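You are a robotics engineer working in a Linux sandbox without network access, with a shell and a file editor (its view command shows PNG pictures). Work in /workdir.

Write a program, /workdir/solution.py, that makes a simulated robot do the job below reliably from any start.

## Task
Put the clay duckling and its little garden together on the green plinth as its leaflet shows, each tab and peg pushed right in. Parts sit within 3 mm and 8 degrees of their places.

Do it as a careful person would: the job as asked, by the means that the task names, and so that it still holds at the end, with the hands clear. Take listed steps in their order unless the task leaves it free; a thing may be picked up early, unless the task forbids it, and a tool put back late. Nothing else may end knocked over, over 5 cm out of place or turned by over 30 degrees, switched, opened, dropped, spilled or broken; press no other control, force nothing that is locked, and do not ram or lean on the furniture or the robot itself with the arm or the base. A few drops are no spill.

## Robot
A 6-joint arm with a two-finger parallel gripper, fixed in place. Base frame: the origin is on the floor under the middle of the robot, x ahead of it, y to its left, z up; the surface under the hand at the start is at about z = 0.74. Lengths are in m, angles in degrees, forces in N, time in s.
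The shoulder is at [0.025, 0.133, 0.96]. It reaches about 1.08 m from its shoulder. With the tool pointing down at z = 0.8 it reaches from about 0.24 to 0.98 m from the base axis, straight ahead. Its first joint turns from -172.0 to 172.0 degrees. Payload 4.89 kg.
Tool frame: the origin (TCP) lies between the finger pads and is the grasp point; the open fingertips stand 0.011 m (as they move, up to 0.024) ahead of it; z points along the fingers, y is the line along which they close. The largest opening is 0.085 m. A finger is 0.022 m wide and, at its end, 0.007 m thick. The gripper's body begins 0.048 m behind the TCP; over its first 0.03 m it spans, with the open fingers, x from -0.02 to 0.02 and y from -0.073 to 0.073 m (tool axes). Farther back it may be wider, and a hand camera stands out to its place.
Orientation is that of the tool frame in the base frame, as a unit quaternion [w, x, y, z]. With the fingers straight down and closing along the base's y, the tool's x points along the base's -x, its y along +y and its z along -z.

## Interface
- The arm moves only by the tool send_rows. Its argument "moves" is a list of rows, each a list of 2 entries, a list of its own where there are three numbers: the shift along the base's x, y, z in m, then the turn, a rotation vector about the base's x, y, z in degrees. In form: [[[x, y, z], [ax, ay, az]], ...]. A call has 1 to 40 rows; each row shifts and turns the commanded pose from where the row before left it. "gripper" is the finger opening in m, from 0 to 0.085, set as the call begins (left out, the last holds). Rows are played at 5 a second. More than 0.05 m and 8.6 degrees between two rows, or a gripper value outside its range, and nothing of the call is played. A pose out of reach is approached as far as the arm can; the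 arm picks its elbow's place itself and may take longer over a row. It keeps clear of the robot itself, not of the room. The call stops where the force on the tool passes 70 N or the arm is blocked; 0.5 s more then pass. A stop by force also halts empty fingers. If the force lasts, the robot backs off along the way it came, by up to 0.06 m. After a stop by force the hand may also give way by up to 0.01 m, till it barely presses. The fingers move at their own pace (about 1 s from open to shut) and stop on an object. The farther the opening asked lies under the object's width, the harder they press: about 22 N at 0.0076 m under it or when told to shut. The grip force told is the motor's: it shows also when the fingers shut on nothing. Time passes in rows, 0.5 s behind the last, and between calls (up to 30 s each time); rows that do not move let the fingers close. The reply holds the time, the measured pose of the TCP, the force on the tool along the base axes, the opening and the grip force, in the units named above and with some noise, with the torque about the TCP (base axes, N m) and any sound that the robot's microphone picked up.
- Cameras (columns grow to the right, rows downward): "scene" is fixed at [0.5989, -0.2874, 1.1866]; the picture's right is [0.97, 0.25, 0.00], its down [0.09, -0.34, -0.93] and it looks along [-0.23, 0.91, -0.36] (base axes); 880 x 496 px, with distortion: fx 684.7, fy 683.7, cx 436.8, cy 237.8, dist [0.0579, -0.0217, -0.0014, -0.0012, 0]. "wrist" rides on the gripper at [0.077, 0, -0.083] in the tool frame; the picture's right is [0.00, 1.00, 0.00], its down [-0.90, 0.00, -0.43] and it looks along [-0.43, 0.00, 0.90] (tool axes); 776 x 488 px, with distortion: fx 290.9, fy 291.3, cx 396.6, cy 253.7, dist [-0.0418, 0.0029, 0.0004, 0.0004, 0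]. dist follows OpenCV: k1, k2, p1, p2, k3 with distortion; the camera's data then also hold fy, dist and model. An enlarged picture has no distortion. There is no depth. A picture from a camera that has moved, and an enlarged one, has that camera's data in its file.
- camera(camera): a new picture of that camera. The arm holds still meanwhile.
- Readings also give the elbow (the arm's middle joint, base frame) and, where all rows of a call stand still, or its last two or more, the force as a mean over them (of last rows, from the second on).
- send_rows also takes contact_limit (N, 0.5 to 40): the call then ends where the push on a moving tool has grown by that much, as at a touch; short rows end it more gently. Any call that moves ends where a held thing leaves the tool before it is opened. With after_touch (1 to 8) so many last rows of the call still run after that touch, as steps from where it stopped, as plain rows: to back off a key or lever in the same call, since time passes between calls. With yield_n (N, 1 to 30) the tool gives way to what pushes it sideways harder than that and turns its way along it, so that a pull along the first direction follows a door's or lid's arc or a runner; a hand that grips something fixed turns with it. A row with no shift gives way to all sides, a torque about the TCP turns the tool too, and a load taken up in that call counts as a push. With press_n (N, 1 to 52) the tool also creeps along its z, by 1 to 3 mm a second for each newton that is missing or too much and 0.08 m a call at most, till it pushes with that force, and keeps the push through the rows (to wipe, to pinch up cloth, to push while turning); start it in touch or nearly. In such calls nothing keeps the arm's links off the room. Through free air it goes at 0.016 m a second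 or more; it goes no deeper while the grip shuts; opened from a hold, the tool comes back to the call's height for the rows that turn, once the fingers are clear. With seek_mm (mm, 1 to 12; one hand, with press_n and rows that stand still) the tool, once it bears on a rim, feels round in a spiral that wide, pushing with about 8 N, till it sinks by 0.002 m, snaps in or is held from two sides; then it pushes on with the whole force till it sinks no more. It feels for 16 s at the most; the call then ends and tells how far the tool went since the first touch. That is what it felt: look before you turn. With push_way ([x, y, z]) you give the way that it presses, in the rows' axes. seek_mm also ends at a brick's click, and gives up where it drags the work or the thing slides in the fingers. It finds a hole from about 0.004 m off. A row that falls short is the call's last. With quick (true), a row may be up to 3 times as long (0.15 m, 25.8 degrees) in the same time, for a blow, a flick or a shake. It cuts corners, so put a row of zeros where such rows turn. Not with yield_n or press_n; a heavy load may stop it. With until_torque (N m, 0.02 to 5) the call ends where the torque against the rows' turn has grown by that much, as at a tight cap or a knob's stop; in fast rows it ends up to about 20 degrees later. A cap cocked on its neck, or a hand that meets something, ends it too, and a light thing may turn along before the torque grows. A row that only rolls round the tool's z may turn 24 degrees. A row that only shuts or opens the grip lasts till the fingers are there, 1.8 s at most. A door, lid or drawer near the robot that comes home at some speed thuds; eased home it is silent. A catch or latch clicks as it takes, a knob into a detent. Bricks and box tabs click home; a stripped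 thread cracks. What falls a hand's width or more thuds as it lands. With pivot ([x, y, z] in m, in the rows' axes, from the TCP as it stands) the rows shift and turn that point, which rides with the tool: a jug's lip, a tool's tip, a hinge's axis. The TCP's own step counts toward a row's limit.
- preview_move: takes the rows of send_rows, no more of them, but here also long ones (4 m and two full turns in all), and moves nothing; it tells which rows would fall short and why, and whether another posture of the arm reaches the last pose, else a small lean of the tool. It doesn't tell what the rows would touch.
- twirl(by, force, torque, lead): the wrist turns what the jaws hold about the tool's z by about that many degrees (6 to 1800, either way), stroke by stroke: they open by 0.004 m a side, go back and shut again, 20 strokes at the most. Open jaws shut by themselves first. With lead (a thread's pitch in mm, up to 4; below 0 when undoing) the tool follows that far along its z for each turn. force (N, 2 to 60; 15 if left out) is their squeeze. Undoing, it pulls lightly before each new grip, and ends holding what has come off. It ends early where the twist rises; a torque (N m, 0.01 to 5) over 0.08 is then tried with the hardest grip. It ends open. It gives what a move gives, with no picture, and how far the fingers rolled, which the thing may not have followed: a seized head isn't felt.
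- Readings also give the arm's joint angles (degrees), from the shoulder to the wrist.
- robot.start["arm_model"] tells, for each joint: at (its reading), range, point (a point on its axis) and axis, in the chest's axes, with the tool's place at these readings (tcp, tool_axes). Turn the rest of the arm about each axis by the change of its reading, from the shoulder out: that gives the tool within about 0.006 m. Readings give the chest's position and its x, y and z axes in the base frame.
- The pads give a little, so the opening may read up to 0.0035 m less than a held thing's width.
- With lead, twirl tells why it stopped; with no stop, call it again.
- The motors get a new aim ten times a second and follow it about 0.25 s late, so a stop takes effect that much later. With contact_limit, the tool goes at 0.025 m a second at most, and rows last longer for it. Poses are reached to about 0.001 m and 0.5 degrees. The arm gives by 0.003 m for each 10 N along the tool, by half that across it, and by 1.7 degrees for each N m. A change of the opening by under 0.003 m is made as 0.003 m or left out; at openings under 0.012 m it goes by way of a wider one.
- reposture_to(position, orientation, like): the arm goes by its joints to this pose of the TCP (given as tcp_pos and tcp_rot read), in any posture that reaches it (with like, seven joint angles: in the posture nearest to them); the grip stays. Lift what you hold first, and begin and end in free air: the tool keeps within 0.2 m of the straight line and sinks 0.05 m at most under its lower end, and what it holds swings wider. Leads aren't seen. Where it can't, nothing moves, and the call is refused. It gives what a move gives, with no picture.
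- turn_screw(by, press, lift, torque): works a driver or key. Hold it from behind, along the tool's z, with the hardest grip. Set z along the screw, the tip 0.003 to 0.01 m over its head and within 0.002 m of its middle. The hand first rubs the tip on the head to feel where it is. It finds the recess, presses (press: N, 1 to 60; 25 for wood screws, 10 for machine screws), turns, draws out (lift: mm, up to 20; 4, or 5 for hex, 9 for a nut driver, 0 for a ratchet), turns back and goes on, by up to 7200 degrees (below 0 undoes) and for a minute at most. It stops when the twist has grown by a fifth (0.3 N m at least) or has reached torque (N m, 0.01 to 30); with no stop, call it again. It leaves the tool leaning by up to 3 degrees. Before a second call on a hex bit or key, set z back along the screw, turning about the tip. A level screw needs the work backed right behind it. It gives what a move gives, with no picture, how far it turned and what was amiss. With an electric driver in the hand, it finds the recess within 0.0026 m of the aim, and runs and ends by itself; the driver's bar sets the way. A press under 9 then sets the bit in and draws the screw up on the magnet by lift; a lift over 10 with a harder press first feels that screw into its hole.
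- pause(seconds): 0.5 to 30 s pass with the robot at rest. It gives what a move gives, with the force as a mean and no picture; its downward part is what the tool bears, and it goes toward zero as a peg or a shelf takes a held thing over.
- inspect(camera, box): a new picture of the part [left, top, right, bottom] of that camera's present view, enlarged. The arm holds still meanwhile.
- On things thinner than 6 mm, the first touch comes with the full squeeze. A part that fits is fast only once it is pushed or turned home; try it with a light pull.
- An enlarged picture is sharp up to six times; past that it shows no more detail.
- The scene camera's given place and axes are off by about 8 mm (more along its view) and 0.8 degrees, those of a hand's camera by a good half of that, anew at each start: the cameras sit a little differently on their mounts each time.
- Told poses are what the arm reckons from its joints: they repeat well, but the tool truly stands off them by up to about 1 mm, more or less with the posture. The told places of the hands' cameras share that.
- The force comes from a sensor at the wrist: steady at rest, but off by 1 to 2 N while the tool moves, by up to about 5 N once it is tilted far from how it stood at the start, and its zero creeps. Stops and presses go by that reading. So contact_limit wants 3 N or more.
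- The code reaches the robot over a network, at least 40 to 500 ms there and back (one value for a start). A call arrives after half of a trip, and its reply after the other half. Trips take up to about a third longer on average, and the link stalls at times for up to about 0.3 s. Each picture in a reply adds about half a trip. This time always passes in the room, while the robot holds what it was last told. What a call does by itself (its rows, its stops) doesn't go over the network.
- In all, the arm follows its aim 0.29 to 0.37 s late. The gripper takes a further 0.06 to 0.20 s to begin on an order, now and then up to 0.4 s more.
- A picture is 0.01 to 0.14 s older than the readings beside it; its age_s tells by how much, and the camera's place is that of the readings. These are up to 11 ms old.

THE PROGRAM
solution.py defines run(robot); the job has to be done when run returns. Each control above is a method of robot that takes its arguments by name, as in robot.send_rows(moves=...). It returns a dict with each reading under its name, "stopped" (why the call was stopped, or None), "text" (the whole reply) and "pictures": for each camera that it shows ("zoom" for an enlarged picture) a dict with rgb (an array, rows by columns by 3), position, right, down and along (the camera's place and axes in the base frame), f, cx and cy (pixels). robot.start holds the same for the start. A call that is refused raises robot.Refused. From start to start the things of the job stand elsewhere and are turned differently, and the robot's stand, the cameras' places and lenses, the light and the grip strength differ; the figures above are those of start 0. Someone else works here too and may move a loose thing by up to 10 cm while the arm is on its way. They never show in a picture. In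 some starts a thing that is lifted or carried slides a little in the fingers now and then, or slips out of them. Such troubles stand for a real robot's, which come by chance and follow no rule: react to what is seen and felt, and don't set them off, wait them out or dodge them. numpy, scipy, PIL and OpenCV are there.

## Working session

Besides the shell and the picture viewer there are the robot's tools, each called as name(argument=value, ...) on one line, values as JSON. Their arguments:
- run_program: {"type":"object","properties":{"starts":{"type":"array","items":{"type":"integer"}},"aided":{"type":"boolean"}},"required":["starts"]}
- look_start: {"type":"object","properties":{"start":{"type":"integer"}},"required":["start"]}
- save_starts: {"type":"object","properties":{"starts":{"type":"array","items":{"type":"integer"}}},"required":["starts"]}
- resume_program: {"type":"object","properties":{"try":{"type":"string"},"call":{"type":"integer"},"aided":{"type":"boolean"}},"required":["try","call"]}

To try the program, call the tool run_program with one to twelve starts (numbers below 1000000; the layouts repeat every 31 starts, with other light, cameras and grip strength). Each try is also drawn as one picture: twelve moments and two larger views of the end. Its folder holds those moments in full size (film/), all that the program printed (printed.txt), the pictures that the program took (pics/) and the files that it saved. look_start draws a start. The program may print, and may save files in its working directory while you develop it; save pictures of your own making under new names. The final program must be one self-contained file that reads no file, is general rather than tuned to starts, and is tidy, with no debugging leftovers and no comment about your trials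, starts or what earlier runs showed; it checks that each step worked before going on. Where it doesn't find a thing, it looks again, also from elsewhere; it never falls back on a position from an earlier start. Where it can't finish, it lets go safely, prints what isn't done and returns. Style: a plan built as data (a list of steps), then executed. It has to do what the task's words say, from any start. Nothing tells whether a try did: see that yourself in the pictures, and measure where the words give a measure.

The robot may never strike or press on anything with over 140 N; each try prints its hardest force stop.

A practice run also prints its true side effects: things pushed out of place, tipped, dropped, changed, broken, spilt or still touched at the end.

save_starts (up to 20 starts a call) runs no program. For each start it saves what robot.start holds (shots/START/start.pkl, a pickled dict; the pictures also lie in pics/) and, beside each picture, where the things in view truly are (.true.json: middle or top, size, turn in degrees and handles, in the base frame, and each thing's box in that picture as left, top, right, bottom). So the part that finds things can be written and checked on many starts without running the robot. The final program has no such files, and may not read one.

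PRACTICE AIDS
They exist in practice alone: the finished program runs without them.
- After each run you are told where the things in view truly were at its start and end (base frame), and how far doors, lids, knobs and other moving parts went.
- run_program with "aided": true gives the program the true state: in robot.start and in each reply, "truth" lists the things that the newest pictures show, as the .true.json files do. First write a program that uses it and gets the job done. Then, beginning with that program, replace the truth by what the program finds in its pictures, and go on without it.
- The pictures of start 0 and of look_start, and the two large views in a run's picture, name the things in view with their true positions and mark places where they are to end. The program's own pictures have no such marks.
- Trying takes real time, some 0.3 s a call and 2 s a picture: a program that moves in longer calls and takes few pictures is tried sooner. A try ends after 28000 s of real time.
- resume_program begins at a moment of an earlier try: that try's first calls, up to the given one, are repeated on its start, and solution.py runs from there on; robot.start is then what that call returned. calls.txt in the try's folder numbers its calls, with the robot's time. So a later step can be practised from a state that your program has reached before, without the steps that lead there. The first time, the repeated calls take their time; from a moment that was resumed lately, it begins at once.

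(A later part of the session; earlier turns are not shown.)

```bash
cd /workdir && cat src/c_kit.py src/d_vision.py
```

```text
# ---------------------------------------------------------------- the kit

def tab(length):
    return 'wood', prism((5.4, 1.7, 0), (9.1, 4.1, 3), (9.1, 4.1, length))


def peg(length):
    return 'wood', lathe([(1.3, 0), (2.55, 3), (2.55, length)], 12)


def rounded(width, depth, radius, z):
    quarter = np.radians(np.linspace(0, 90, 7))
    return np.vstack([np.c_[sx * (width / 2 - radius) + radius * np.cos(quarter + k * np.pi / 2),
                            sy * (depth / 2 - radius) + radius * np.sin(quarter + k * np.pi / 2), np.full(7, z)]
                      for k, (sx, sy) in enumerate(((1, 1), (-1, 1), (-1, -1), (1, -1)))])


def facing(azimuth, elevation, origin):
    """A frame whose z looks that way and whose x is level."""
    return shift(origin) @ turn(Z, azimuth + 90) @ turn(X, 90 - elevation)


def post_hole(top):
    return [('dark', slot(*SOCKET) + [0, 0, top], Z), ('dark', slot(*SOCKET), -Z)]


class Part:
    """A part of the kit.  Its z points out of its hole, its x along the width of its tab.

    It is best gripped by the pieces of its main paint, unless other points are given.  It fits its place in so many
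    turns about z; if it is blind, only its underside shows how it is turned, and if it is a ball, only its stem does.
    Rests are the ways up in which it lies.
    """

    def __init__(self, name, paint, pieces, marks=(), grip=None, turns=1, rests=(), blind=False, ball=False):
        self.name, self.paint, self.shape = name, paint, Shape(pieces, marks)
        self.grip = MM * (np.vstack([points for own, points in pieces if own == paint]) if grip is None else grip)
        self.stems = [MM * points for own, points in pieces if own == 'wood']
        self.rests = unit(np.reshape(rests, (-1, 3)))
        self.turns = np.array([turn(Z, 360 * k / turns) for k in range(turns)])
        self.round, self.blind, self.ball = turns > 2, blind, ball

    @cached_property
    def beads(self):
        return self.shape.beads(self.shape.speckle(300)[0])

    @cached_property
    def spots(self):
        """Points on its surface and on its marks, with their normals, paints and areas."""
        spots = self.shape.speckle(300)
        for paint, line, normals in self.shape.marks:
            points = (line[::len(line) // 4] + line.mean(0)) / 2
            more = points, np.tile(unit(normals.mean(0)), (4, 1)), [PAINT_NAMES.index(paint)] * 4, [50 * MM ** 2] * 4
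            spots = [np.concatenate(pair) for pair in zip(spots, more)]
        return spots

    def at_rest(self, T):
        return any(angle(S[:3, :3] @ up, T[2, :3]) < 12 for up in self.rests for S in self.turns)

    def turn_between(self, A, B):
        """The angle between two of its poses, as far as it shows."""
        if self.round or self.blind:
            return angle(A[:3, 2], B[:3, 2])
        return min(turn_between(A, B @ S) for S in self.turns)


class Thing:
    """A part somewhere in the room, with how well it matched the pictures and whether it was seen from near."""

    def __init__(self, part, T):
        self.part, self.pose, self.near = part, T, False
        self.score, self.evidence, self.doubt = 0, 0, None

    @property
    def middle(self):
        return apply(self.pose, self.part.shape.middle)

    def hides(self, eye, points):
        rays = points - eye
        share = np.clip(rays @ (self.middle - eye) / (rays * rays).sum(1), 0, 1)
        hidden = np.linalg.norm(eye + share[:, None] * rays - self.middle, axis=1) < self.part.shape.radius
        if hidden.any():
            back = inv(self.pose)
            hidden[hidden] = self.part.shape.hides(apply(back, eye), apply(back, points[hidden]))
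        return hidden


FOOT_HOLES = [shift([side * 17, -26, 22]) @ turn(Z, side * 16) for side in (-1, 1)]
PEG_HOLES = {'toadstool': (-56, -30, 22), 'egg': (56, -30, 22), 'tulip': (58, 42, 22)}
BODY_HOLES = [facing(azimuth, elevation, (0, 0, 21.5)) for azimuth, elevation in ((90, 35), (0, 30), (180, 30))]
BEAK_HOLE = facing(-90, 18.5, (0, -20.6, 17.4))
POST_TOP, SOCKET = 123, (10.6, 6.6)

PLINTH = Part('plinth', 'green', [
    ('green', np.vstack([rounded(154, 116, 16, z) for z in (0, 22)])),
    ('wood', prism((10, 6, 22), (10, 6, POST_TOP - 4), (6, 2.5, POST_TOP)) + [0, 10, 0])],
    [('dark', circle(*at, 2.9), Z) for at in PEG_HOLES.values()]
    + [('dark', apply(hole, slot(9.7, 4.7)), Z) for hole in FOOT_HOLES] + [('green', rounded(154, 116, 16, 22), Z)])
FOOT = Part('foot', 'orange', [
    tab(15), ('orange', np.vstack([blob([0, 4, 16.9], [6.8, 6.9, 6.4], 100), blob([0, -3.5, 17.3], [8, 6.9, 6.8], 100)])),
    ('orange', blob([0, -6.9, 16.7], [11.4, 7.7, 6], 100)), ('orange', blob([0, -10.6, 17.2], [5.8, 4.6, 4.6], 80)),
    *[('orange', blob([x, -7.7, 16.6], [5.3, 5.5, 5.2], 80)) for x in (-6.4, 6.4)]],
    rests=[(0, 0.7, 0.71), (-0.24, 0.72, 0.65), (-0.14, 0.26, -0.96)])
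TULIP = Part('tulip', 'purple', [
    peg(13), ('leaf', lathe([(6.1, 11.8), (6.5, 13.7), (3.2, 17.6)])), ('leaf', lathe([(2.9, 13), (2.9, 41)], 12)),
    ('purple', lathe([(3.1, 38.7), (8.1, 42.4), (9.3, 47.7), (9.2, 54.2), (6.7, 59.2)]))],
    turns=24, rests=[(0, 1, 0.07)])
EGG = Part('egg', 'mint', [
    peg(13), ('mint', lathe([(5.4, 11.9), (9.6, 16), (11, 23.6), (9.2, 32.1), (5, 38.2), (2.1, 40)]))],
    turns=24, rests=[(0, 0.97, -0.24), Z])
TOADSTOOL = Part('toadstool', 'red', [
    peg(13), ('cream', lathe([(6.2, 11.8), (7.1, 15), (5.9, 32)])),
    ('red', lathe([(12.3, 31.2), (13.6, 34.5), (10.6, 41.2), (7, 43.8), (2, 45)]))],
    turns=24, rests=[(0, 0.92, 0.39), Z])
BODY = Part('body', 'white', [
    ('white', lathe([(16.5, 0), (20.5, 3.7), (23.1, 7.4), (25.5, 12.4), (26.7, 18.4), (26.7, 23.9), (26, 29.4),
                     (24.1, 35), (21.4, 39.6), (18.3, 42.8), (15.7, 44.9), (13.6, 46)], 40))],
    post_hole(46) + [('dark', *on_ball(slot(9.6, 4.5), hole, (0, 0, 23), 26.8)) for hole in BODY_HOLES]
    + [('belly', *on_ball(circle(0, 0, 0, 9.7), facing(-90, -6, (0, 0, 23)), (0, 0, 23), 26.9))],
    rests=[Z])
TAIL = Part('tail', 'white', [
    tab(18), ('white', lathe([(2.6, 14.9), (5.8, 17.3), (7.2, 20.4), (7.5, 24.5), (6.5, 28.5), (3.3, 36.5), (1.3, 38.9)]))],
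    turns=2, rests=[(0, 0.97, 0.25)])
WING = Part('wing', 'white', [
    tab(18), ('white', blob([0, 0, 28.1], [11.5, 6.5, 13.6])), ('white', blob([0, 0, 40.1], [3.6, 3.7, 6], 60)),
    *[('white', blob([x, 0, 37], [3.1, 3.6, 6], 60)) for x in (-7.9, 7.9)]],
    grip=np.array([[11.3, 0, 28.6], [-11.3, 0, 28.6], [0, 6.4, 28.1], [0, -6.4, 28.1]]),
    turns=2, rests=[(0.3, 0.95, 0.12), (-0.25, 0.96, 0.11), (0.1, 0.97, -0.21), (-0.2, 0.97, -0.12)])
COLLAR = Part('collar', 'blue', [
    ('blue', lathe([(18.3, 0), (19, 1), (19, 6.3), (16.6, 8.6)], 32)), ('blue', blob([0, -21.1, 3.5], [3.5, 3, 3.6], 60)),
    *[('blue', blob([x, -20, 3.5], [7.7, 3.9, 5], 60)) for x in (-6.3, 6.3)]],
    post_hole(8.6), rests=[Z])
HEAD = Part('head', 'white', [
    ('white', lathe([(13.2, 0), (16.5, 2.9), (18.8, 5.8), (20.8, 9.7), (21.6, 14.4), (21.7, 18.7), (21.2, 23.1),
                     (19.4, 27.4), (16.8, 31), (14.1, 33.5), (10.5, 36)], 40) * [1, 0.955, 1])],
    post_hole(36) + [('dark', *on_ball(slot(9.6, 4.8), BEAK_HOLE, (0, 0, 18), 21))]
    + [('dark', *on_ball(circle(0, 0, 0, 2.2, 8), facing(a, 23.7, (0, 0, 18)), (0, 0, 18), 21.1)) for a in (-119.5, -60.5)],
    rests=[Z])
BEAK = Part('beak', 'yellow', [
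    tab(15), ('yellow', lathe([(4.3, 14), (8, 15.5), (9.5, 18.7), (9, 23.8), (7.6, 27.5), (5.2, 29.5), (1.8, 30.9)])
              * [1, 0.63, 1])],
    turns=2, rests=[(0.06, 0.97, 0.22)])
HAT = Part('hat', 'red', [
    ('red', lathe([(21, 0), (22, 1.9), (21.2, 3.9)], 32)), ('yellow', lathe([(15, 3), (15, 8.3)], 32)),
    ('red', lathe([(14.5, 3), (14, 19.1), (13.3, 20.4), (9, 23)], 32))],
    [('dark', circle(0, 0, 23, 2.8), Z)], grip=lathe([(14.3, 13)], 48), turns=2, rests=[Z], blind=True)
BOBBLE = Part('bobble', 'pink', [peg(9), ('pink', blob([0, 0, 15.5], [8.6, 8.6, 8.5], 240))],
              turns=24, rests=[(0, 0.89, 0.46), Z], ball=True)
LOOSE_PARTS = [FOOT, TULIP, EGG, TOADSTOOL, BODY, TAIL, WING, COLLAR, HEAD, BEAK, HAT, BOBBLE]


def board(name, paint, width, depth, height):
    top = slot(width, depth, 1) + [0, 0, height]
    return Part(name, paint, [(paint, prism((width, depth, 0), (width, depth, height)))], [(paint, top, Z)], turns=2)


TABLE = 0.74
MAT = Part('mat', 'mat', [('mat', prism((640, 300, -0.2), (640, 300, 0)))])
BLOCKS = [board('slotted block', 'block', 180, 116, 20), board('drilled block', 'block', 204, 56, 20)]
LEAFLET = Part('leaflet', 'white', [('white', prism((420, 1, 0), (420, 1, 300)))])
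LEAN = turn(X, -30) @ shift([0, 0, 5 * MM])
# low and high corners in the mat's frame (m): two walls, then the other kit with its leaflet
FURNITURE = np.array([[[-1, -2, -1], [-0.34, 2, 2]], [[-2, 0.36, -1], [2, 1, 2]],
                      [[0.36, -0.145, -1], [1, 0.15, 0.025]], [[0.39, -0.135, -1], [1, 0.15, 0.09]],
                      [[0.57, -0.1, -1], [1, 0.4, 0.3]], [[0.43, 0.16, -1], [1, 0.4, 0.3]]])
WORK_AREA = np.array([[-0.334, -0.42, -1], [0.385, 0.29, 1]])

# A step puts a part on a seat in its host's frame; depth is the way from the first touch to the seat (m).
Step = namedtuple('Step', 'name part host seat depth')


def into(name, part, host, mouth, depth):
    """The step that sinks a part so deep into a hole (mm)."""
    seat = mouth @ shift(-depth * Z)
    return Step(name, part, host, pose(seat[:3, :3], seat[:3, 3] * MM), depth * MM)


def onto_post(part, height):
    return into(part.name, part, PLINTH, shift([0, 10, POST_TOP]), POST_TOP - height)


PLAN = [
    into('left foot', FOOT, PLINTH, FOOT_HOLES[0], 12),
    into('right foot', FOOT, PLINTH, FOOT_HOLES[1], 12),
    into('toadstool', TOADSTOOL, PLINTH, shift(PEG_HOLES['toadstool']), 12),
    into('tulip', TULIP, PLINTH, shift(PEG_HOLES['tulip']), 12),
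    into('egg', EGG, PLINTH, shift(PEG_HOLES['egg']), 12),
    onto_post(BODY, 22),
    into('tail', TAIL, BODY, BODY_HOLES[0] @ shift(28 * Z), 14),
    into('right wing', WING, BODY, BODY_HOLES[1] @ shift(27.6 * Z), 14),
    into('left wing', WING, BODY, BODY_HOLES[2] @ shift(27.6 * Z), 14),
    onto_post(COLLAR, 69.3),
    onto_post(HEAD, 78),
    into('beak', BEAK, HEAD, BEAK_HOLE, 11.5),
    onto_post(HAT, 114),
    into('bobble', BOBBLE, HAT, shift(23 * Z), 7),
]


# ---------------------------------------------------------------- fitting shapes to pictures

class View:
    """A picture without distortion, with the camera's pose and the things that may block the sight."""

    def __init__(self, picture, mount=np.eye(4), gain=1.0, slack=0.3 * MM):
        axes = np.array([picture['right'], picture['down'], picture['along']]).T
        self.told = pose(Rotation.from_matrix(axes).as_matrix(), picture['position'])
        self.mount, self.pose, self.slack = mount, self.told @ mount, slack
        self.f, self.centre = picture['f'], np.array([picture['cx'], picture['cy']])
        self.rgb = cv2.GaussianBlur(picture['rgb'].astype(np.float32), (0, 0), 0.8) * np.float32(gain)
        self.size = np.array(self.rgb.shape[1::-1])
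        self.hand, self.screens, self.ground = None, [], None

    @cached_property
    def hue(self):
        return hue_of(self.rgb)

    @property
    def eye(self):
        return self.pose[:3, 3]

    def project(self, points):
        p = apply(inv(self.pose), points)
        return p[..., :2] / np.maximum(p[..., 2:], 1e-3) * self.f + self.centre

    def rays(self, pixels):
        flat = (np.asarray(pixels, float) - self.centre) / self.f
        return unit(np.concatenate([flat, np.ones_like(flat[..., :1])], -1)) @ self.pose[:3, :3].T

    def on_level(self, pixels, z):
        rays = self.rays(pixels)
        return self.eye + rays * (z - self.eye[2]) / np.minimum(rays[..., 2:], -1e-3)

    def shows(self, pixels, border=2):
        return ((pixels >= border) & (pixels <= self.size - 1 - border)).all(-1)

    def colours(self, pixels):
        p = pixels.astype(np.float32)
        return cv2.remap(self.rgb, p[..., 0], p[..., 1], cv2.INTER_LINEAR, borderMode=cv2.BORDER_REPLICATE)

    def screened(self, points, but=None):
        hidden = np.zeros(len(points), bool)
        for thing in self.screens:
            if thing is not but:
                hidden |= thing.hides(self.eye, points)
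        return hidden


Contour = namedtuple('Contour', 'edge share points pixels normals paint kind spacing')


def contour(thing, view, count):
    """Evenly spread points on the edges of the thing that the view should show."""
    shape, T = thing.part.shape, thing.pose
    eye = apply(inv(T), view.eye)
    sight = eye - shape.vertices[shape.ends[:, 0]]
    left, right = (sight * shape.left).sum(1), (sight * shape.right).sum(1)
    outline = (left > 0) != (right > 0)
    facing = np.minimum(left, right) > 0.25 * np.linalg.norm(sight, axis=1)
    edge = np.flatnonzero(outline | (facing & (shape.kind != OUTLINE)))
    kind = np.where(outline, OUTLINE, shape.kind)[edge]
    a, b = shape.vertices[shape.ends[edge].T]
    step = view.project(apply(T, b)) - view.project(apply(T, a))
    length = np.minimum(np.linalg.norm(step, axis=1), 900) * np.choose(kind.astype(int), [1, 0.5, 2.5]) + 1e-9
    reach = np.cumsum(length)
    at = (np.arange(count) + 0.5) / count * reach[-1]
    k = np.searchsorted(reach, at)
    share = 1 - (reach[k] - at) / length[k]
    points = a[k] + share[:, None] * (b - a)[k]
    world = apply(T, points)
    pixels = view.project(world)
    normals = unit(step[k][:, ::-1] * [1, -1])
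    outward = view.project(apply(T, points + 0.1 * MM * shape.out[edge[k]])) - pixels
    normals *= np.where((normals * outward).sum(1) < 0, -1, 1)[:, None]
    keep = view.shows(pixels, 4) & ((world - view.eye) @ view.pose[:3, 2] > 0.02)
    keep[keep] = ~(shape.hides(eye, points[keep]) | view.screened(world[keep], thing))
    fields = edge[k], share, points, pixels, normals, shape.paint[edge[k]], kind[k]
    return Contour(*(field[keep] for field in fields), reach[-1] / count)


def seek_edges(view, line, reach):
    """How far along its normal each contour point finds its edge (px), how sure that is, and how much it was due."""
    if not len(line.pixels):
        return np.zeros((3, 0))
    reach = int(np.ceil(max(reach, 2)))
    steps = np.arange(-reach - 4, reach + 5)
    rgb = view.colours(line.pixels[:, None] + steps[None, :, None] * line.normals[:, None])
    hue, light = hue_of(rgb), np.log(rgb.sum(-1) + 30)
    like = likeness(hue, line.paint[:, None])
    inner, outer = like[:, :-6], like[:, 6:]
    rise = (light[:, 4:-2] - light[:, 2:-4])
    change = np.hypot(0.3 * rise, np.linalg.norm(hue[:, 4:-2] - hue[:, 2:-4], axis=-1))
    hole = (line.paint == PAINT_NAMES.index('dark'))[:, None]
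    crease = (line.kind == CREASE)[:, None]
    fitting = np.where(hole, rise > 0, np.where(crease, 0.5 * inner * outer, inner * (1 - 0.6 * outer)))
    slope = np.linalg.norm(rgb[:, 4:-2] - rgb[:, 2:-4], axis=-1)
    peak = (slope[:, 1:-1] >= slope[:, :-2]) & (slope[:, 1:-1] >= slope[:, 2:])
    sure = (fitting * change ** 2 / (change ** 2 + 0.035 ** 2))[:, 1:-1] * peak
    best = (sure * np.exp(-0.7 * (steps[4:-4] / reach) ** 2)).argmax(1)
    rows = np.arange(len(best))
    before, at, after = (slope[rows, best + k] for k in range(3))
    fine = np.clip(0.5 * (after - before) / np.maximum(2 * at - before - after, 1e-6), -0.5, 0.5)
    faint = (line.paint == PAINT_NAMES.index('wood')) * like[:, -3:].mean(1)
    return steps[4:-4][best] + fine, sure[rows, best], np.where(crease[:, 0], 0.3, 1 - 0.75 * faint)


def pixel_size(view, point):
    return np.linalg.norm(view.eye - point) / view.f


def edge_equations(thing, view, reach, count):
    """The thing's contour in the view: its points, the ways across it, the gaps to the edges (m), how sure they are."""
    line = contour(thing, view, count)
    world = apply(thing.pose, line.points)
    local = apply(inv(view.pose), world)
    pixel = local[:, 2] / view.f
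    offset, sure, due = seek_edges(view, line, reach / np.median(pixel) if len(pixel) else 0)
    across = np.c_[line.normals, -(line.normals * local[:, :2]).sum(1) / local[:, 2]] @ view.pose[:3, :3].T
    return world, across, offset * pixel, sure, pixel, due * line.spacing * pixel


FREE, RESTING, UPRIGHT, STILL = (20, 40, 40), (20, 2, 40), (40, 0.1, 20), (0.05, 0.02, 0.02)


def fit(things, leeways, views, reaches, mount=None):
    """Moves the things onto the edges in the views, which are sought within the reaches (mm) in turn.

    A leeway (mm, degrees of tilt, degrees about the vertical) says how far a pose may be off.  Each view may shift by its
    slack; given a leeway for the mount, their common error is corrected too.  A thing's score is the share of
    its edges found, its evidence grows with their length, and doubt is the covariance of its pose.
    """
    views = [copy.copy(view) for view in views] if mount is None else views
    spreads = [[mm * MM] * 3 + list(np.radians([tilt, tilt, spin])) for mm, tilt, spin in [*leeways, mount or STILL]]
    trust = np.r_[np.ravel(spreads), np.repeat([view.slack for view in views], 3)] ** -2.0
    common, total = 6 * len(things), np.zeros(len(trust))
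    for reach in np.array(reaches) * MM:
        found = []
        for (i, thing), (j, view) in itertools.product(enumerate(things), enumerate(views)):
            count = int(110 + 4000 * thing.part.shape.radius)
            world, across, gaps, sure, pixel, due = edge_equations(thing, view, reach, count)
            rows, axes = np.zeros((len(gaps), len(trust))), view.pose[:3, :3]
            rows[:, 6 * i:6 * i + 6] = np.c_[across, np.cross(world - thing.middle, across)]
            rows[:, common:common + 6] = -np.c_[across @ axes, np.cross(world - view.eye, across) @ axes]
            rows[:, common + 6 + 3 * j:][:, :3] = -across
            found.append((rows, gaps, sure, pixel, due, np.full(len(gaps), i), np.full(len(gaps), 25 / count)))
        rows, gaps, sure, pixel, due, owner, share = map(np.concatenate, zip(*found))
        x = np.zeros(len(trust))
        for part in (0.8, 0.5, 0.35):
            spread = np.hypot(part * reach, 0.3 * pixel)
            weight = share * sure / (1 + ((gaps - rows @ x) / spread) ** 2) ** 2 / spread ** 2
            normal = (rows.T * weight) @ rows + np.diag(trust)
            x = np.linalg.solve(normal, (rows.T * weight) @ gaps - trust * total)
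        total += x
        for thing, step in zip(things, x[:common].reshape(-1, 6)):
            thing.pose = shift(thing.middle) @ nudge(step) @ shift(-thing.middle) @ thing.pose
        for view, step in zip(views, x[common + 6:].reshape(-1, 3)):
            view.mount = view.mount @ nudge(x[common:common + 6])
            view.pose = shift(step) @ view.pose @ nudge(x[common:common + 6])
    hits = due * np.minimum(sure / 0.3, 1) / (1 + ((gaps - rows @ x) / spread) ** 2)
    for i, thing in enumerate(things):
        found, sought = hits[owner == i].sum(), due[owner == i].sum()
        thing.score, thing.evidence = found / (sought + 6 * MM), found - 0.3 * sought
        thing.doubt = np.linalg.inv(normal)[6 * i:6 * i + 6, 6 * i:6 * i + 6]
```

```bash
cd /workdir && cat src/e_search.py src/f_kin.py src/g_room.py
```

```text
# ---------------------------------------------------------------- finding things

def best_rectangle(votes, size, cell):
    """Where a rectangle covers the most votes and has the fewest round it: their mean, its turn, its middle's cell."""
    reach = int(np.hypot(*size) / 2 / cell) + 4
    offsets = np.stack(np.meshgrid(*[np.arange(-reach, reach + 1) * cell] * 2, [0]), -1)[:, :, 0]
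    found = []
    for yaw in range(0, 180, 2):
        outside = (abs(apply(turn(Z, -yaw), offsets))[..., :2] - size / 2).max(-1) / cell
        inside = np.clip(0.5 - outside, 0, 1)
        stencil = 3 * inside - 2 * np.clip(3.5 - outside, 0, 1)
        match = cv2.filter2D(votes.astype(np.float32), -1, stencil, borderType=cv2.BORDER_CONSTANT)
        found.append((match.max() / inside.sum(), yaw, match.argmax()))
    return max(found)


def level_grid(middle, span, cell):
    steps = np.arange(-span, span, cell)
    return np.stack(np.meshgrid(middle[0] + steps, middle[1] + steps, [middle[2]]), -1)[:, :, 0]


def locate(part, views, middle, span, cell):
    """The pose in which a flat part's top best covers its paint, within a span round a point on the table."""
    grid, size = level_grid([*middle[:2], TABLE], span, cell), np.ptp(part.shape.corners[0], axis=0)
    votes, voters = 0, 0.2
    for view in views:
        pixels = view.project(grid + size[2] * Z)
        seen = view.shows(pixels) & ~view.screened(grid.reshape(-1, 3) + 0.025 * Z).reshape(grid.shape[:2])
        votes, voters = votes + seen * (painted(hue_of(view.colours(pixels)), part.paint) - 0.2), voters + seen
    score, yaw, k = best_rectangle(votes / voters, size[:2], cell)
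    thing = Thing(part, shift(grid.reshape(-1, 3)[k]) @ turn(Z, yaw))
    thing.score = score / 0.8
    return thing


def socket_turn(thing, view):
    """By how many degrees the dark socket in a part's underside is turned from its x; None if it doesn't show."""
    light = view.colours(view.project(apply(thing.pose, level_grid([0, 0, 0], 11 * MM, 0.25 * MM)))).sum(-1)
    score, yaw, _ = best_rectangle(1 - light / np.median(light), np.array(SOCKET) * MM, 0.25 * MM)
    return yaw if score > 0.12 else None


def blots(view, paint):
    """The middles and areas (px) of the spots of that paint on the open ground of a view."""
    mask = (painted(view.hue, paint) & view.ground).astype(np.uint8)
    pixel = (view.eye[2] - TABLE) / view.f
    mask = cv2.morphologyEx(mask, cv2.MORPH_OPEN, np.ones((max(2, round(3 * MM / pixel)),) * 2))
    _, _, stats, middles = cv2.connectedComponentsWithStats(mask)
    return [(at, area) for at, area in zip(middles[1:], stats[1:, 4]) if area * pixel ** 2 > 45 * MM ** 2]


class Patch:
    """The square of a view round a point, at a fixed scale, as maps of the paints."""
    SCALE, HALF = 0.4 * MM, 125

    def __init__(self, view, point):
        self.view = view
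        self.zoom = pixel_size(view, point) / self.SCALE
        self.origin = view.project(point) - self.HALF / self.zoom
        grid = np.stack(np.meshgrid(*[np.arange(2 * self.HALF + 1.0)] * 2), -1) / self.zoom + self.origin
        rgb = view.colours(grid)
        column, row = np.clip(np.rint(grid), 0, view.size - 1).astype(int).transpose(2, 0, 1)
        self.seen = view.shows(grid) & view.ground[row, column]
        light = rgb.sum(-1) + 10
        around = cv2.morphologyEx(light, cv2.MORPH_CLOSE, np.ones((23, 23), np.uint8))
        self.dark = np.clip((0.78 - light / around) / 0.2, 0, 1)
        self.hue = hue_of(rgb)

    def map(self, paint):
        if paint == 'dark':
            return self.dark
        return np.where(self.seen, likeness(self.hue, PAINT_NAMES.index(paint)), 0.5).astype(np.float32)

    def place(self, points):
        return (self.view.project(points) - self.origin) * self.zoom

    def blot(self, paint):
        """The middle of the nearest area of that paint; if that is cut off, it is taken to go on beyond the cut."""
        mask = cv2.morphologyEx((painted(self.hue, paint) & self.seen).astype(np.uint8), cv2.MORPH_OPEN, np.ones((7, 7)))
        count, labels, stats, middles = cv2.connectedComponentsWithStats(mask)
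        good = [k for k in range(1, count) if stats[k, 4] * self.SCALE ** 2 > 30 * MM ** 2]
        if not good:
            return None
        rows, columns = np.nonzero(np.isin(labels, good))
        nearest = np.hypot(rows - self.HALF, columns - self.HALF).argmin()
        k = labels[rows[nearest], columns[nearest]]
        border = (cv2.dilate(np.uint8(labels == k), np.ones((7, 7))) > 0) & (labels != k)
        cut = np.argwhere(border & ~self.seen)[:, ::-1] - middles[k]
        return middles[k] + cut.sum(0) / max(len(cut), 1) * min(len(cut) / border.sum() / 0.39, 1) ** 4


def meet(eyes, rays, near):
    """The point nearest to all the rays, drawn slightly toward a first guess."""
    across = [np.eye(3) - np.outer(ray, ray) for ray in rays]
    return np.linalg.solve(sum(across) + 0.002 * np.eye(3), sum(a @ e for a, e in zip(across, eyes)) + 0.002 * near)


@cache
def orientations(part, resting):
    """Rotations that cover the ways in which the part rests on a table, or else all ways in which it may lie."""
    if resting:
        poses = [turn(Z, a) @ align(up, Z) for up in part.rests for a in range(0, 360, 6)]
    elif part.round or part.blind:
        poses = [align(Z, axis) for axis in ball_points(400)]
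    else:
        poses = [turn(Z, a) @ align(up, Z) for up in ball_points(170) for a in range(0, 360, 18)
                 if len(part.turns) == 1 or up[1] > -0.1]
    return np.array(poses)[:, :3, :3]


def search(part, rotations, patches, near, tries):
    """Poses of the part round a point that explain the colours in the patches, the best first."""
    points, normals, paints, areas = part.spots
    found = [(patch, patch.blot(part.paint)) for patch in patches]
    found = [(patch, blot) for patch, blot in found if blot is not None]
    if not found:
        return []
    centre = meet([p.view.eye for p, _ in found], [p.view.rays(b / p.zoom + p.origin) for p, b in found], near)
    main = paints == PAINT_NAMES.index(part.paint)
    core = points[main].mean(0)
    scores = np.zeros(len(rotations))
    for patch, blot in found:
        sight = unit(patch.view.eye - centre)
        weight = (np.maximum((sight @ rotations) @ normals.T, 0) * areas).astype(np.float32)
        flatten = (patch.place(centre + MM * np.eye(3)) - patch.place(centre)).T / MM
        pixels = (flatten @ rotations).astype(np.float32) @ (points - core).T.astype(np.float32)
        mass = weight * main
        pixels += (blot - np.einsum('nk,nik->ni', mass, pixels) / mass.sum(1)[:, None])[:, :, None]
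        column, row = np.clip(pixels + 0.5, 0, 2 * Patch.HALF).astype(np.int16).swapaxes(0, 1)
        own = patch.map(part.paint)
        for k in np.unique(paints):
            paint = PAINT_NAMES[k]
            value = 2 * patch.map(paint) - 1
            if paint != 'dark' and paint != part.paint:
                value = np.where(own > 0.5, 0, value * (0.4 if paint == 'wood' else 1))
            value = cv2.GaussianBlur(value.astype(np.float32), (0, 0), 2.5)
            mine = paints == k
            scores += (weight[:, mine] * (value[row[:, mine], column[:, mine]] + 0.6 * (paint == 'dark'))).sum(1)
    poses = []
    for k in np.argsort(-scores)[:300]:
        T = pose(rotations[k], centre - rotations[k] @ core)
        if all(part.turn_between(T, other) > 22 for other in poses):
            poses.append(T)
            if len(poses) == tries:
                break
    return poses


def lowest(thing):
    return apply(thing.pose, thing.part.shape.points)[:, 2].min()


def stem_evidence(thing, view):
    """How much more of the outline of a part's stem is found in the view than would be by chance (m)."""
    line, pixel = contour(thing, view, 120), pixel_size(view, thing.middle)
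    offset, sure, _ = seek_edges(view, line, 1.2 * MM / pixel)
    hits = np.minimum(sure / 0.3, 1) / (1 + (offset * pixel / MM) ** 2)
    return (hits - 0.3)[line.paint == PAINT_NAMES.index('wood')].sum() * line.spacing * pixel


def swivel(thing, views, loyalty):
    """Turns a ball about its centre to where its stem shows best, if that beats its present pose by the loyalty (m)."""
    def evidence():
        return sum(stem_evidence(thing, view) for view in views)

    core = thing.part.grip.mean(0)
    centre, trials = apply(thing.pose, core), [(max(evidence(), -MM) + loyalty, thing.pose)]
    for R in orientations(thing.part, lowest(thing) < TABLE + 4 * MM):
        thing.pose = pose(R, centre - R @ core)
        if lowest(thing) > TABLE - 4 * MM:
            trials.append((evidence(), thing.pose))
    thing.pose = max(trials, key=lambda trial: trial[0])[1]


def identify(paint, views, near, tries, guesses=()):
    """The part of that paint, and its pose, that best matches the views round a point."""
    patches = [Patch(view, near) for view in views]
    trials = [(Thing(part, T), leeway) for part in LOOSE_PARTS if part.paint == paint for leeway in (RESTING, FREE)
              for T in search(part, orientations(part, leeway is RESTING), patches, near, tries)]
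    trials += [(Thing(old.part, old.pose), RESTING if old.part.at_rest(old.pose) else FREE) for old in guesses]
    for reaches, keep in (((4, 3, 2), 5), ((2, 1.5, 1, 0.8, 0.7), 1)):
        for thing, leeway in trials:
            fit([thing], [leeway], views, reaches)
            sunk = np.clip((TABLE - lowest(thing)) / (6 * MM) - 0.4, 0, 1)
            thing.evidence += abs(thing.evidence) * (0.2 * (leeway is RESTING and thing.part.at_rest(thing.pose)) - sunk)
        trials = sorted(trials, key=lambda trial: -trial[0].evidence)[:keep]
    return trials[0][0] if trials else None


# ---------------------------------------------------------------- the arm's reach

SHOULDER = np.array([0.06, 0, 0.96])
UPPER_ARM, FOREARM, SIDE_STEP, WRIST_STEP, HAND = 0.425, 0.392, 0.134, 0.1, 0.242
JOINT_RANGE = np.array([[-102, 160], [-14, 100], [14, 150], [-30, 220], [24, 142], [-170, 170]])
LENS = pose(np.array([[0, -0.9025, -0.4308], [1, 0, 0], [0, -0.4308, 0.9025]]), [0.077, 0, -0.083])


def joints_for(T):
    """The six joint angles (degrees) for tool poses, elbow up; not a number where out of reach."""
    R = T[..., :3, :3]
    w = T[..., :3, 3] - HAND * R[..., 2] - SHOULDER
    radius = np.maximum(np.hypot(w[..., 0], w[..., 1]), 0.2)
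    pan = np.arctan2(w[..., 1], w[..., 0]) - np.arcsin(SIDE_STEP / radius)
    out = np.stack([np.cos(pan), np.sin(pan), 0 * pan], -1)
    pitch = np.arctan2(-(R[..., 2] * out).sum(-1), -R[..., 2, 2])
    swing = np.arccos(np.clip((R[..., 2] * np.cross(Z, out)).sum(-1), -1, 1))
    step = out * np.cos(pitch)[..., None] - Z * np.sin(pitch)[..., None]
    roll = np.arctan2((R[..., 1] * step).sum(-1), -(R[..., 0] * step).sum(-1))
    w = w - WRIST_STEP * step
    far, high = (w * out).sum(-1), w[..., 2]
    bend = (far ** 2 + high ** 2 - UPPER_ARM ** 2 - FOREARM ** 2) / (2 * UPPER_ARM * FOREARM)
    elbow = np.arccos(np.where(abs(bend) < 1, bend, np.nan))
    lift = np.arctan2(far, high) - np.arctan2(FOREARM * np.sin(elbow), UPPER_ARM + FOREARM * bend)
    return np.degrees(np.stack([pan, lift, elbow, lift + elbow - pitch, swing, roll], -1))


def spare_range(q):
    """The least distance of any joint from the end of its range (degrees); negative if past it."""
    return np.nan_to_num(np.minimum(q - JOINT_RANGE[:, 0], JOINT_RANGE[:, 1] - q).min(-1), nan=-99)


def posture(q):
    """For rows of joint angles: the tool's poses, and the arm as chains of points from the elbow out."""
    _, lift, elbow, wrist, swing, roll = np.radians(q).T[:, :, None]
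    out = heading(q[:, 0])
    side, pitch = np.cross(Z, out), lift + elbow - wrist
    step = out * np.cos(pitch) - Z * np.sin(pitch)
    z = side * np.cos(swing) - np.sin(swing) * (out * np.sin(pitch) + Z * np.cos(pitch))
    x = -step * np.cos(roll) - np.cross(z, step) * np.sin(roll)
    chain = np.cumsum(np.stack([SHOULDER + UPPER_ARM * (out * np.sin(lift) + Z * np.cos(lift)),
                                FOREARM * (out * np.sin(lift + elbow) + Z * np.cos(lift + elbow)),
                                SIDE_STEP * side, WRIST_STEP * step], 1), axis=1)
    return frames(np.cross(z, x), z, chain[:, -1] + HAND * z), chain


def fingertip(opening):
    """How far the fingertips stand ahead of the tool's origin."""
    return np.sqrt(0.0575 ** 2 - (opening / 2 - 0.0057) ** 2) - 0.033


def hand_boxes(opening, tip):
    """The hand's half on the +y side as boxes (low and high corners) in the tool frame, for each opening."""
    fixed = np.array([[[-11, 0, -38], [11, 7, 0]], [[-8, 0, -40], [8, 12.5, -8]], [[-16, 0, -62], [16, 26, -37]],
                      [[-21, -3, -70], [21, 36, -50]], [[-22, 0, -95], [22, 52, -62]], [[-22, 0, -70], [22, 22, -46]],
                      [[-61, 0, -128], [-32, 21, -78]], [[-22, 0, -105], [22, 67, -72]]]) * MM
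    sideways, ahead = np.array([[1, 1, 1, 1, 0.55, 0, 0, 0.2], [1, 1, 1, 1, 0, 0, 0, 0]])[:, :, None, None]
    boxes = fixed + np.multiply.outer(opening / 2, sideways * Y) + np.multiply.outer(tip, ahead * Z)
    boxes[..., 4:, 0, 1] = 0
    return boxes


def corners(boxes):
    """The corners of the boxes and of their mirror images on the -y side."""
    ends = np.array(list(itertools.product((0, 1), repeat=3)))
    points = boxes[..., ends, [0, 1, 2]]
    return np.concatenate([points, points * [1, -1, 1]], axis=-3)


# (x, y, z, radius) in the tool frame: the camera and its bracket, then the wrist
HAND_BALLS = np.array([[83, 0, -96, 27], [52, 0, -112, 15], [0, 0, -118, 47], [0, 0, -145, 48], [0, 0, -180, 54],
                       [0, 0, -212, 58]]) * MM


def hand_bottom(T, opening, slack=0.0):
    """The height of the hand's lowest point at each tool pose."""
    up = T[:, 2, :3].copy()
    up[:, 1] = -abs(up[:, 1])
    lows = np.empty(len(T))
    for rows in np.array_split(np.arange(len(T)), len(T) // 4000 + 1):
        boxes = hand_boxes(opening[rows] + slack, fingertip(opening[rows]))
        lows[rows] = (boxes * up[rows, None, None]).min(2).sum(-1).min(1)
    return T[:, 2, 3] + np.minimum(lows, (up @ HAND_BALLS[:, :3].T - HAND_BALLS[:, 3]).min(1))


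# (weights of the chain's four points, radius)
ARM_BALLS = np.array([[1, 0, 0, 0, 0.09], [0.7, 0.3, 0, 0, 0.07], [0.45, 0.55, 0, 0, 0.065], [0.22, 0.78, 0, 0, 0.06],
                      [0, 1.1, -0.1, 0, 0.075], [0, 0.5, 0.5, 0, 0.06], [0, 0, 1, 0, 0.078], [0, 0, 0.5, 0.5, 0.06],
                      [0, 0, 0, 1, 0.078]])


# ---------------------------------------------------------------- what stands in the way

BRUSH = 1.3 * MM  # flat tops count as lower by this, since the fingertips may brush them


def box_gap(points, low, high):
    """How far points lie outside a box (negative inside)."""
    x, y, z = (np.maximum(low[..., k] - points[..., k], points[..., k] - high[..., k]) for k in range(3))
    outside = np.sqrt(np.maximum(x, 0) ** 2 + np.maximum(y, 0) ** 2 + np.maximum(z, 0) ** 2)
    return outside + np.minimum(np.maximum(np.maximum(x, y), z), 0)


def moved(balls, T):
    centres = apply(T, balls[:, :3])
    return np.concatenate([centres, np.broadcast_to(balls[:, 3:], (*centres.shape[:-1], 1))], -1)


def rim(T, low, high, spacing):
    """Balls of no size along the upper and the upright edges of a box."""
    top = np.array([[low[0], low[1], high[2]], [high[0], low[1], high[2]], high, [low[0], high[1], high[2]]])
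    lines = list(zip(top, np.roll(top, 1, 0))) + [(p, [p[0], p[1], low[2]]) for p in top]
    points = np.vstack([np.linspace(a, b, int(np.linalg.norm(b - a) / spacing) + 1, endpoint=False) for a, b in lines])
    return np.c_[apply(T, points), np.zeros(len(points))]


class Obstacles:
    """Boxes (pose, low corner, high corner) and balls above a level, and how far the robot keeps from them."""
    FAR = 25 * MM

    def __init__(self, level, boxes, balls):
        self.level, self.balls = level, np.vstack(balls)
        self.boxes = [(inv(T), low, high) for T, low, high in boxes]

    def near(self, points, reach):
        """The balls that may lie within reach of any of the points."""
        low, high = points.reshape(-1, 3).min(0), points.reshape(-1, 3).max(0)
        return self.balls[box_gap(self.balls[:, :3], low, high) < reach + self.balls[:, 3] + self.FAR]

    def room(self, points):
        """How far points lie from all but the level."""
        gaps = [box_gap(apply(back, points), low, high) for back, low, high in self.boxes]
        return np.min([*gaps, (cdist(points, self.balls[:, :3]) - self.balls[:, 3]).min(1)], 0)

    def from_boxes(self, points, radii=0):
        gap = np.minimum((points[..., 2] - radii).min(1) - self.level, self.FAR)
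        for back, low, high in self.boxes:
            gap = np.minimum(gap, (box_gap(apply(back, points), low, high) - radii).min(1))
        return gap

    def from_balls(self, balls):
        """The least gap for each row of balls."""
        gap = self.from_boxes(balls[..., :3], balls[..., 3])
        for ball in balls.swapaxes(0, 1):
            others = self.near(ball[:, :3], ball[:, 3].max())
            if len(others):
                gap = np.minimum(gap, (cdist(ball[:, :3], others[:, :3]) - others[:, 3]).min(1) - ball[:, 3])
        return gap

    def gap(self, T, opening, slack=0.0, sweep=0.0, held=None, overreach=0.0):
        """The least gap round the robot at each tool pose; negative where it collides or doesn't reach.

        The fingers stand wider by the slack, the hand is swept back along its z, and held balls ride with it.
        """
        opening, q = np.broadcast_to(opening, len(T)), joints_for(T)
        gap = np.where(spare_range(q) > -overreach, hand_bottom(T, opening, slack) - self.level, -1)
        free = np.flatnonzero(gap > 0)
        for rows in (free[k:k + 300] for k in range(0, len(free), 300)):
            boxes = hand_boxes(opening[rows] + slack, fingertip(opening[rows]))
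            boxes[..., 0, 2] -= sweep
            points = apply(T[rows], corners(boxes).reshape(len(rows), -1, 3))
            arm = ARM_BALLS[:, :4] @ posture(q[rows])[1]
            balls = [moved(HAND_BALLS, T[rows]), np.dstack([arm, np.tile(ARM_BALLS[:, 4], (len(rows), 1))])]
            balls += [] if held is None else [moved(held, T[rows])]
            least = np.minimum(self.from_boxes(points), self.from_balls(np.hstack(balls)))
            for k in range(boxes.shape[1]):
                others = self.near(points.reshape(len(rows), 2, -1, 8, 3)[:, :, k], 0)
                if len(others):
                    local = apply(inv(T[rows]), others[:, :3]).astype(np.float32)
                    local[..., 1] = abs(local[..., 1])
                    low, high = boxes[:, k, :, None].astype(np.float32).swapaxes(0, 1)
                    least = np.minimum(least, (box_gap(local, low, high) - others[:, 3]).min(1))
            gap[rows] = least
        return gap
```

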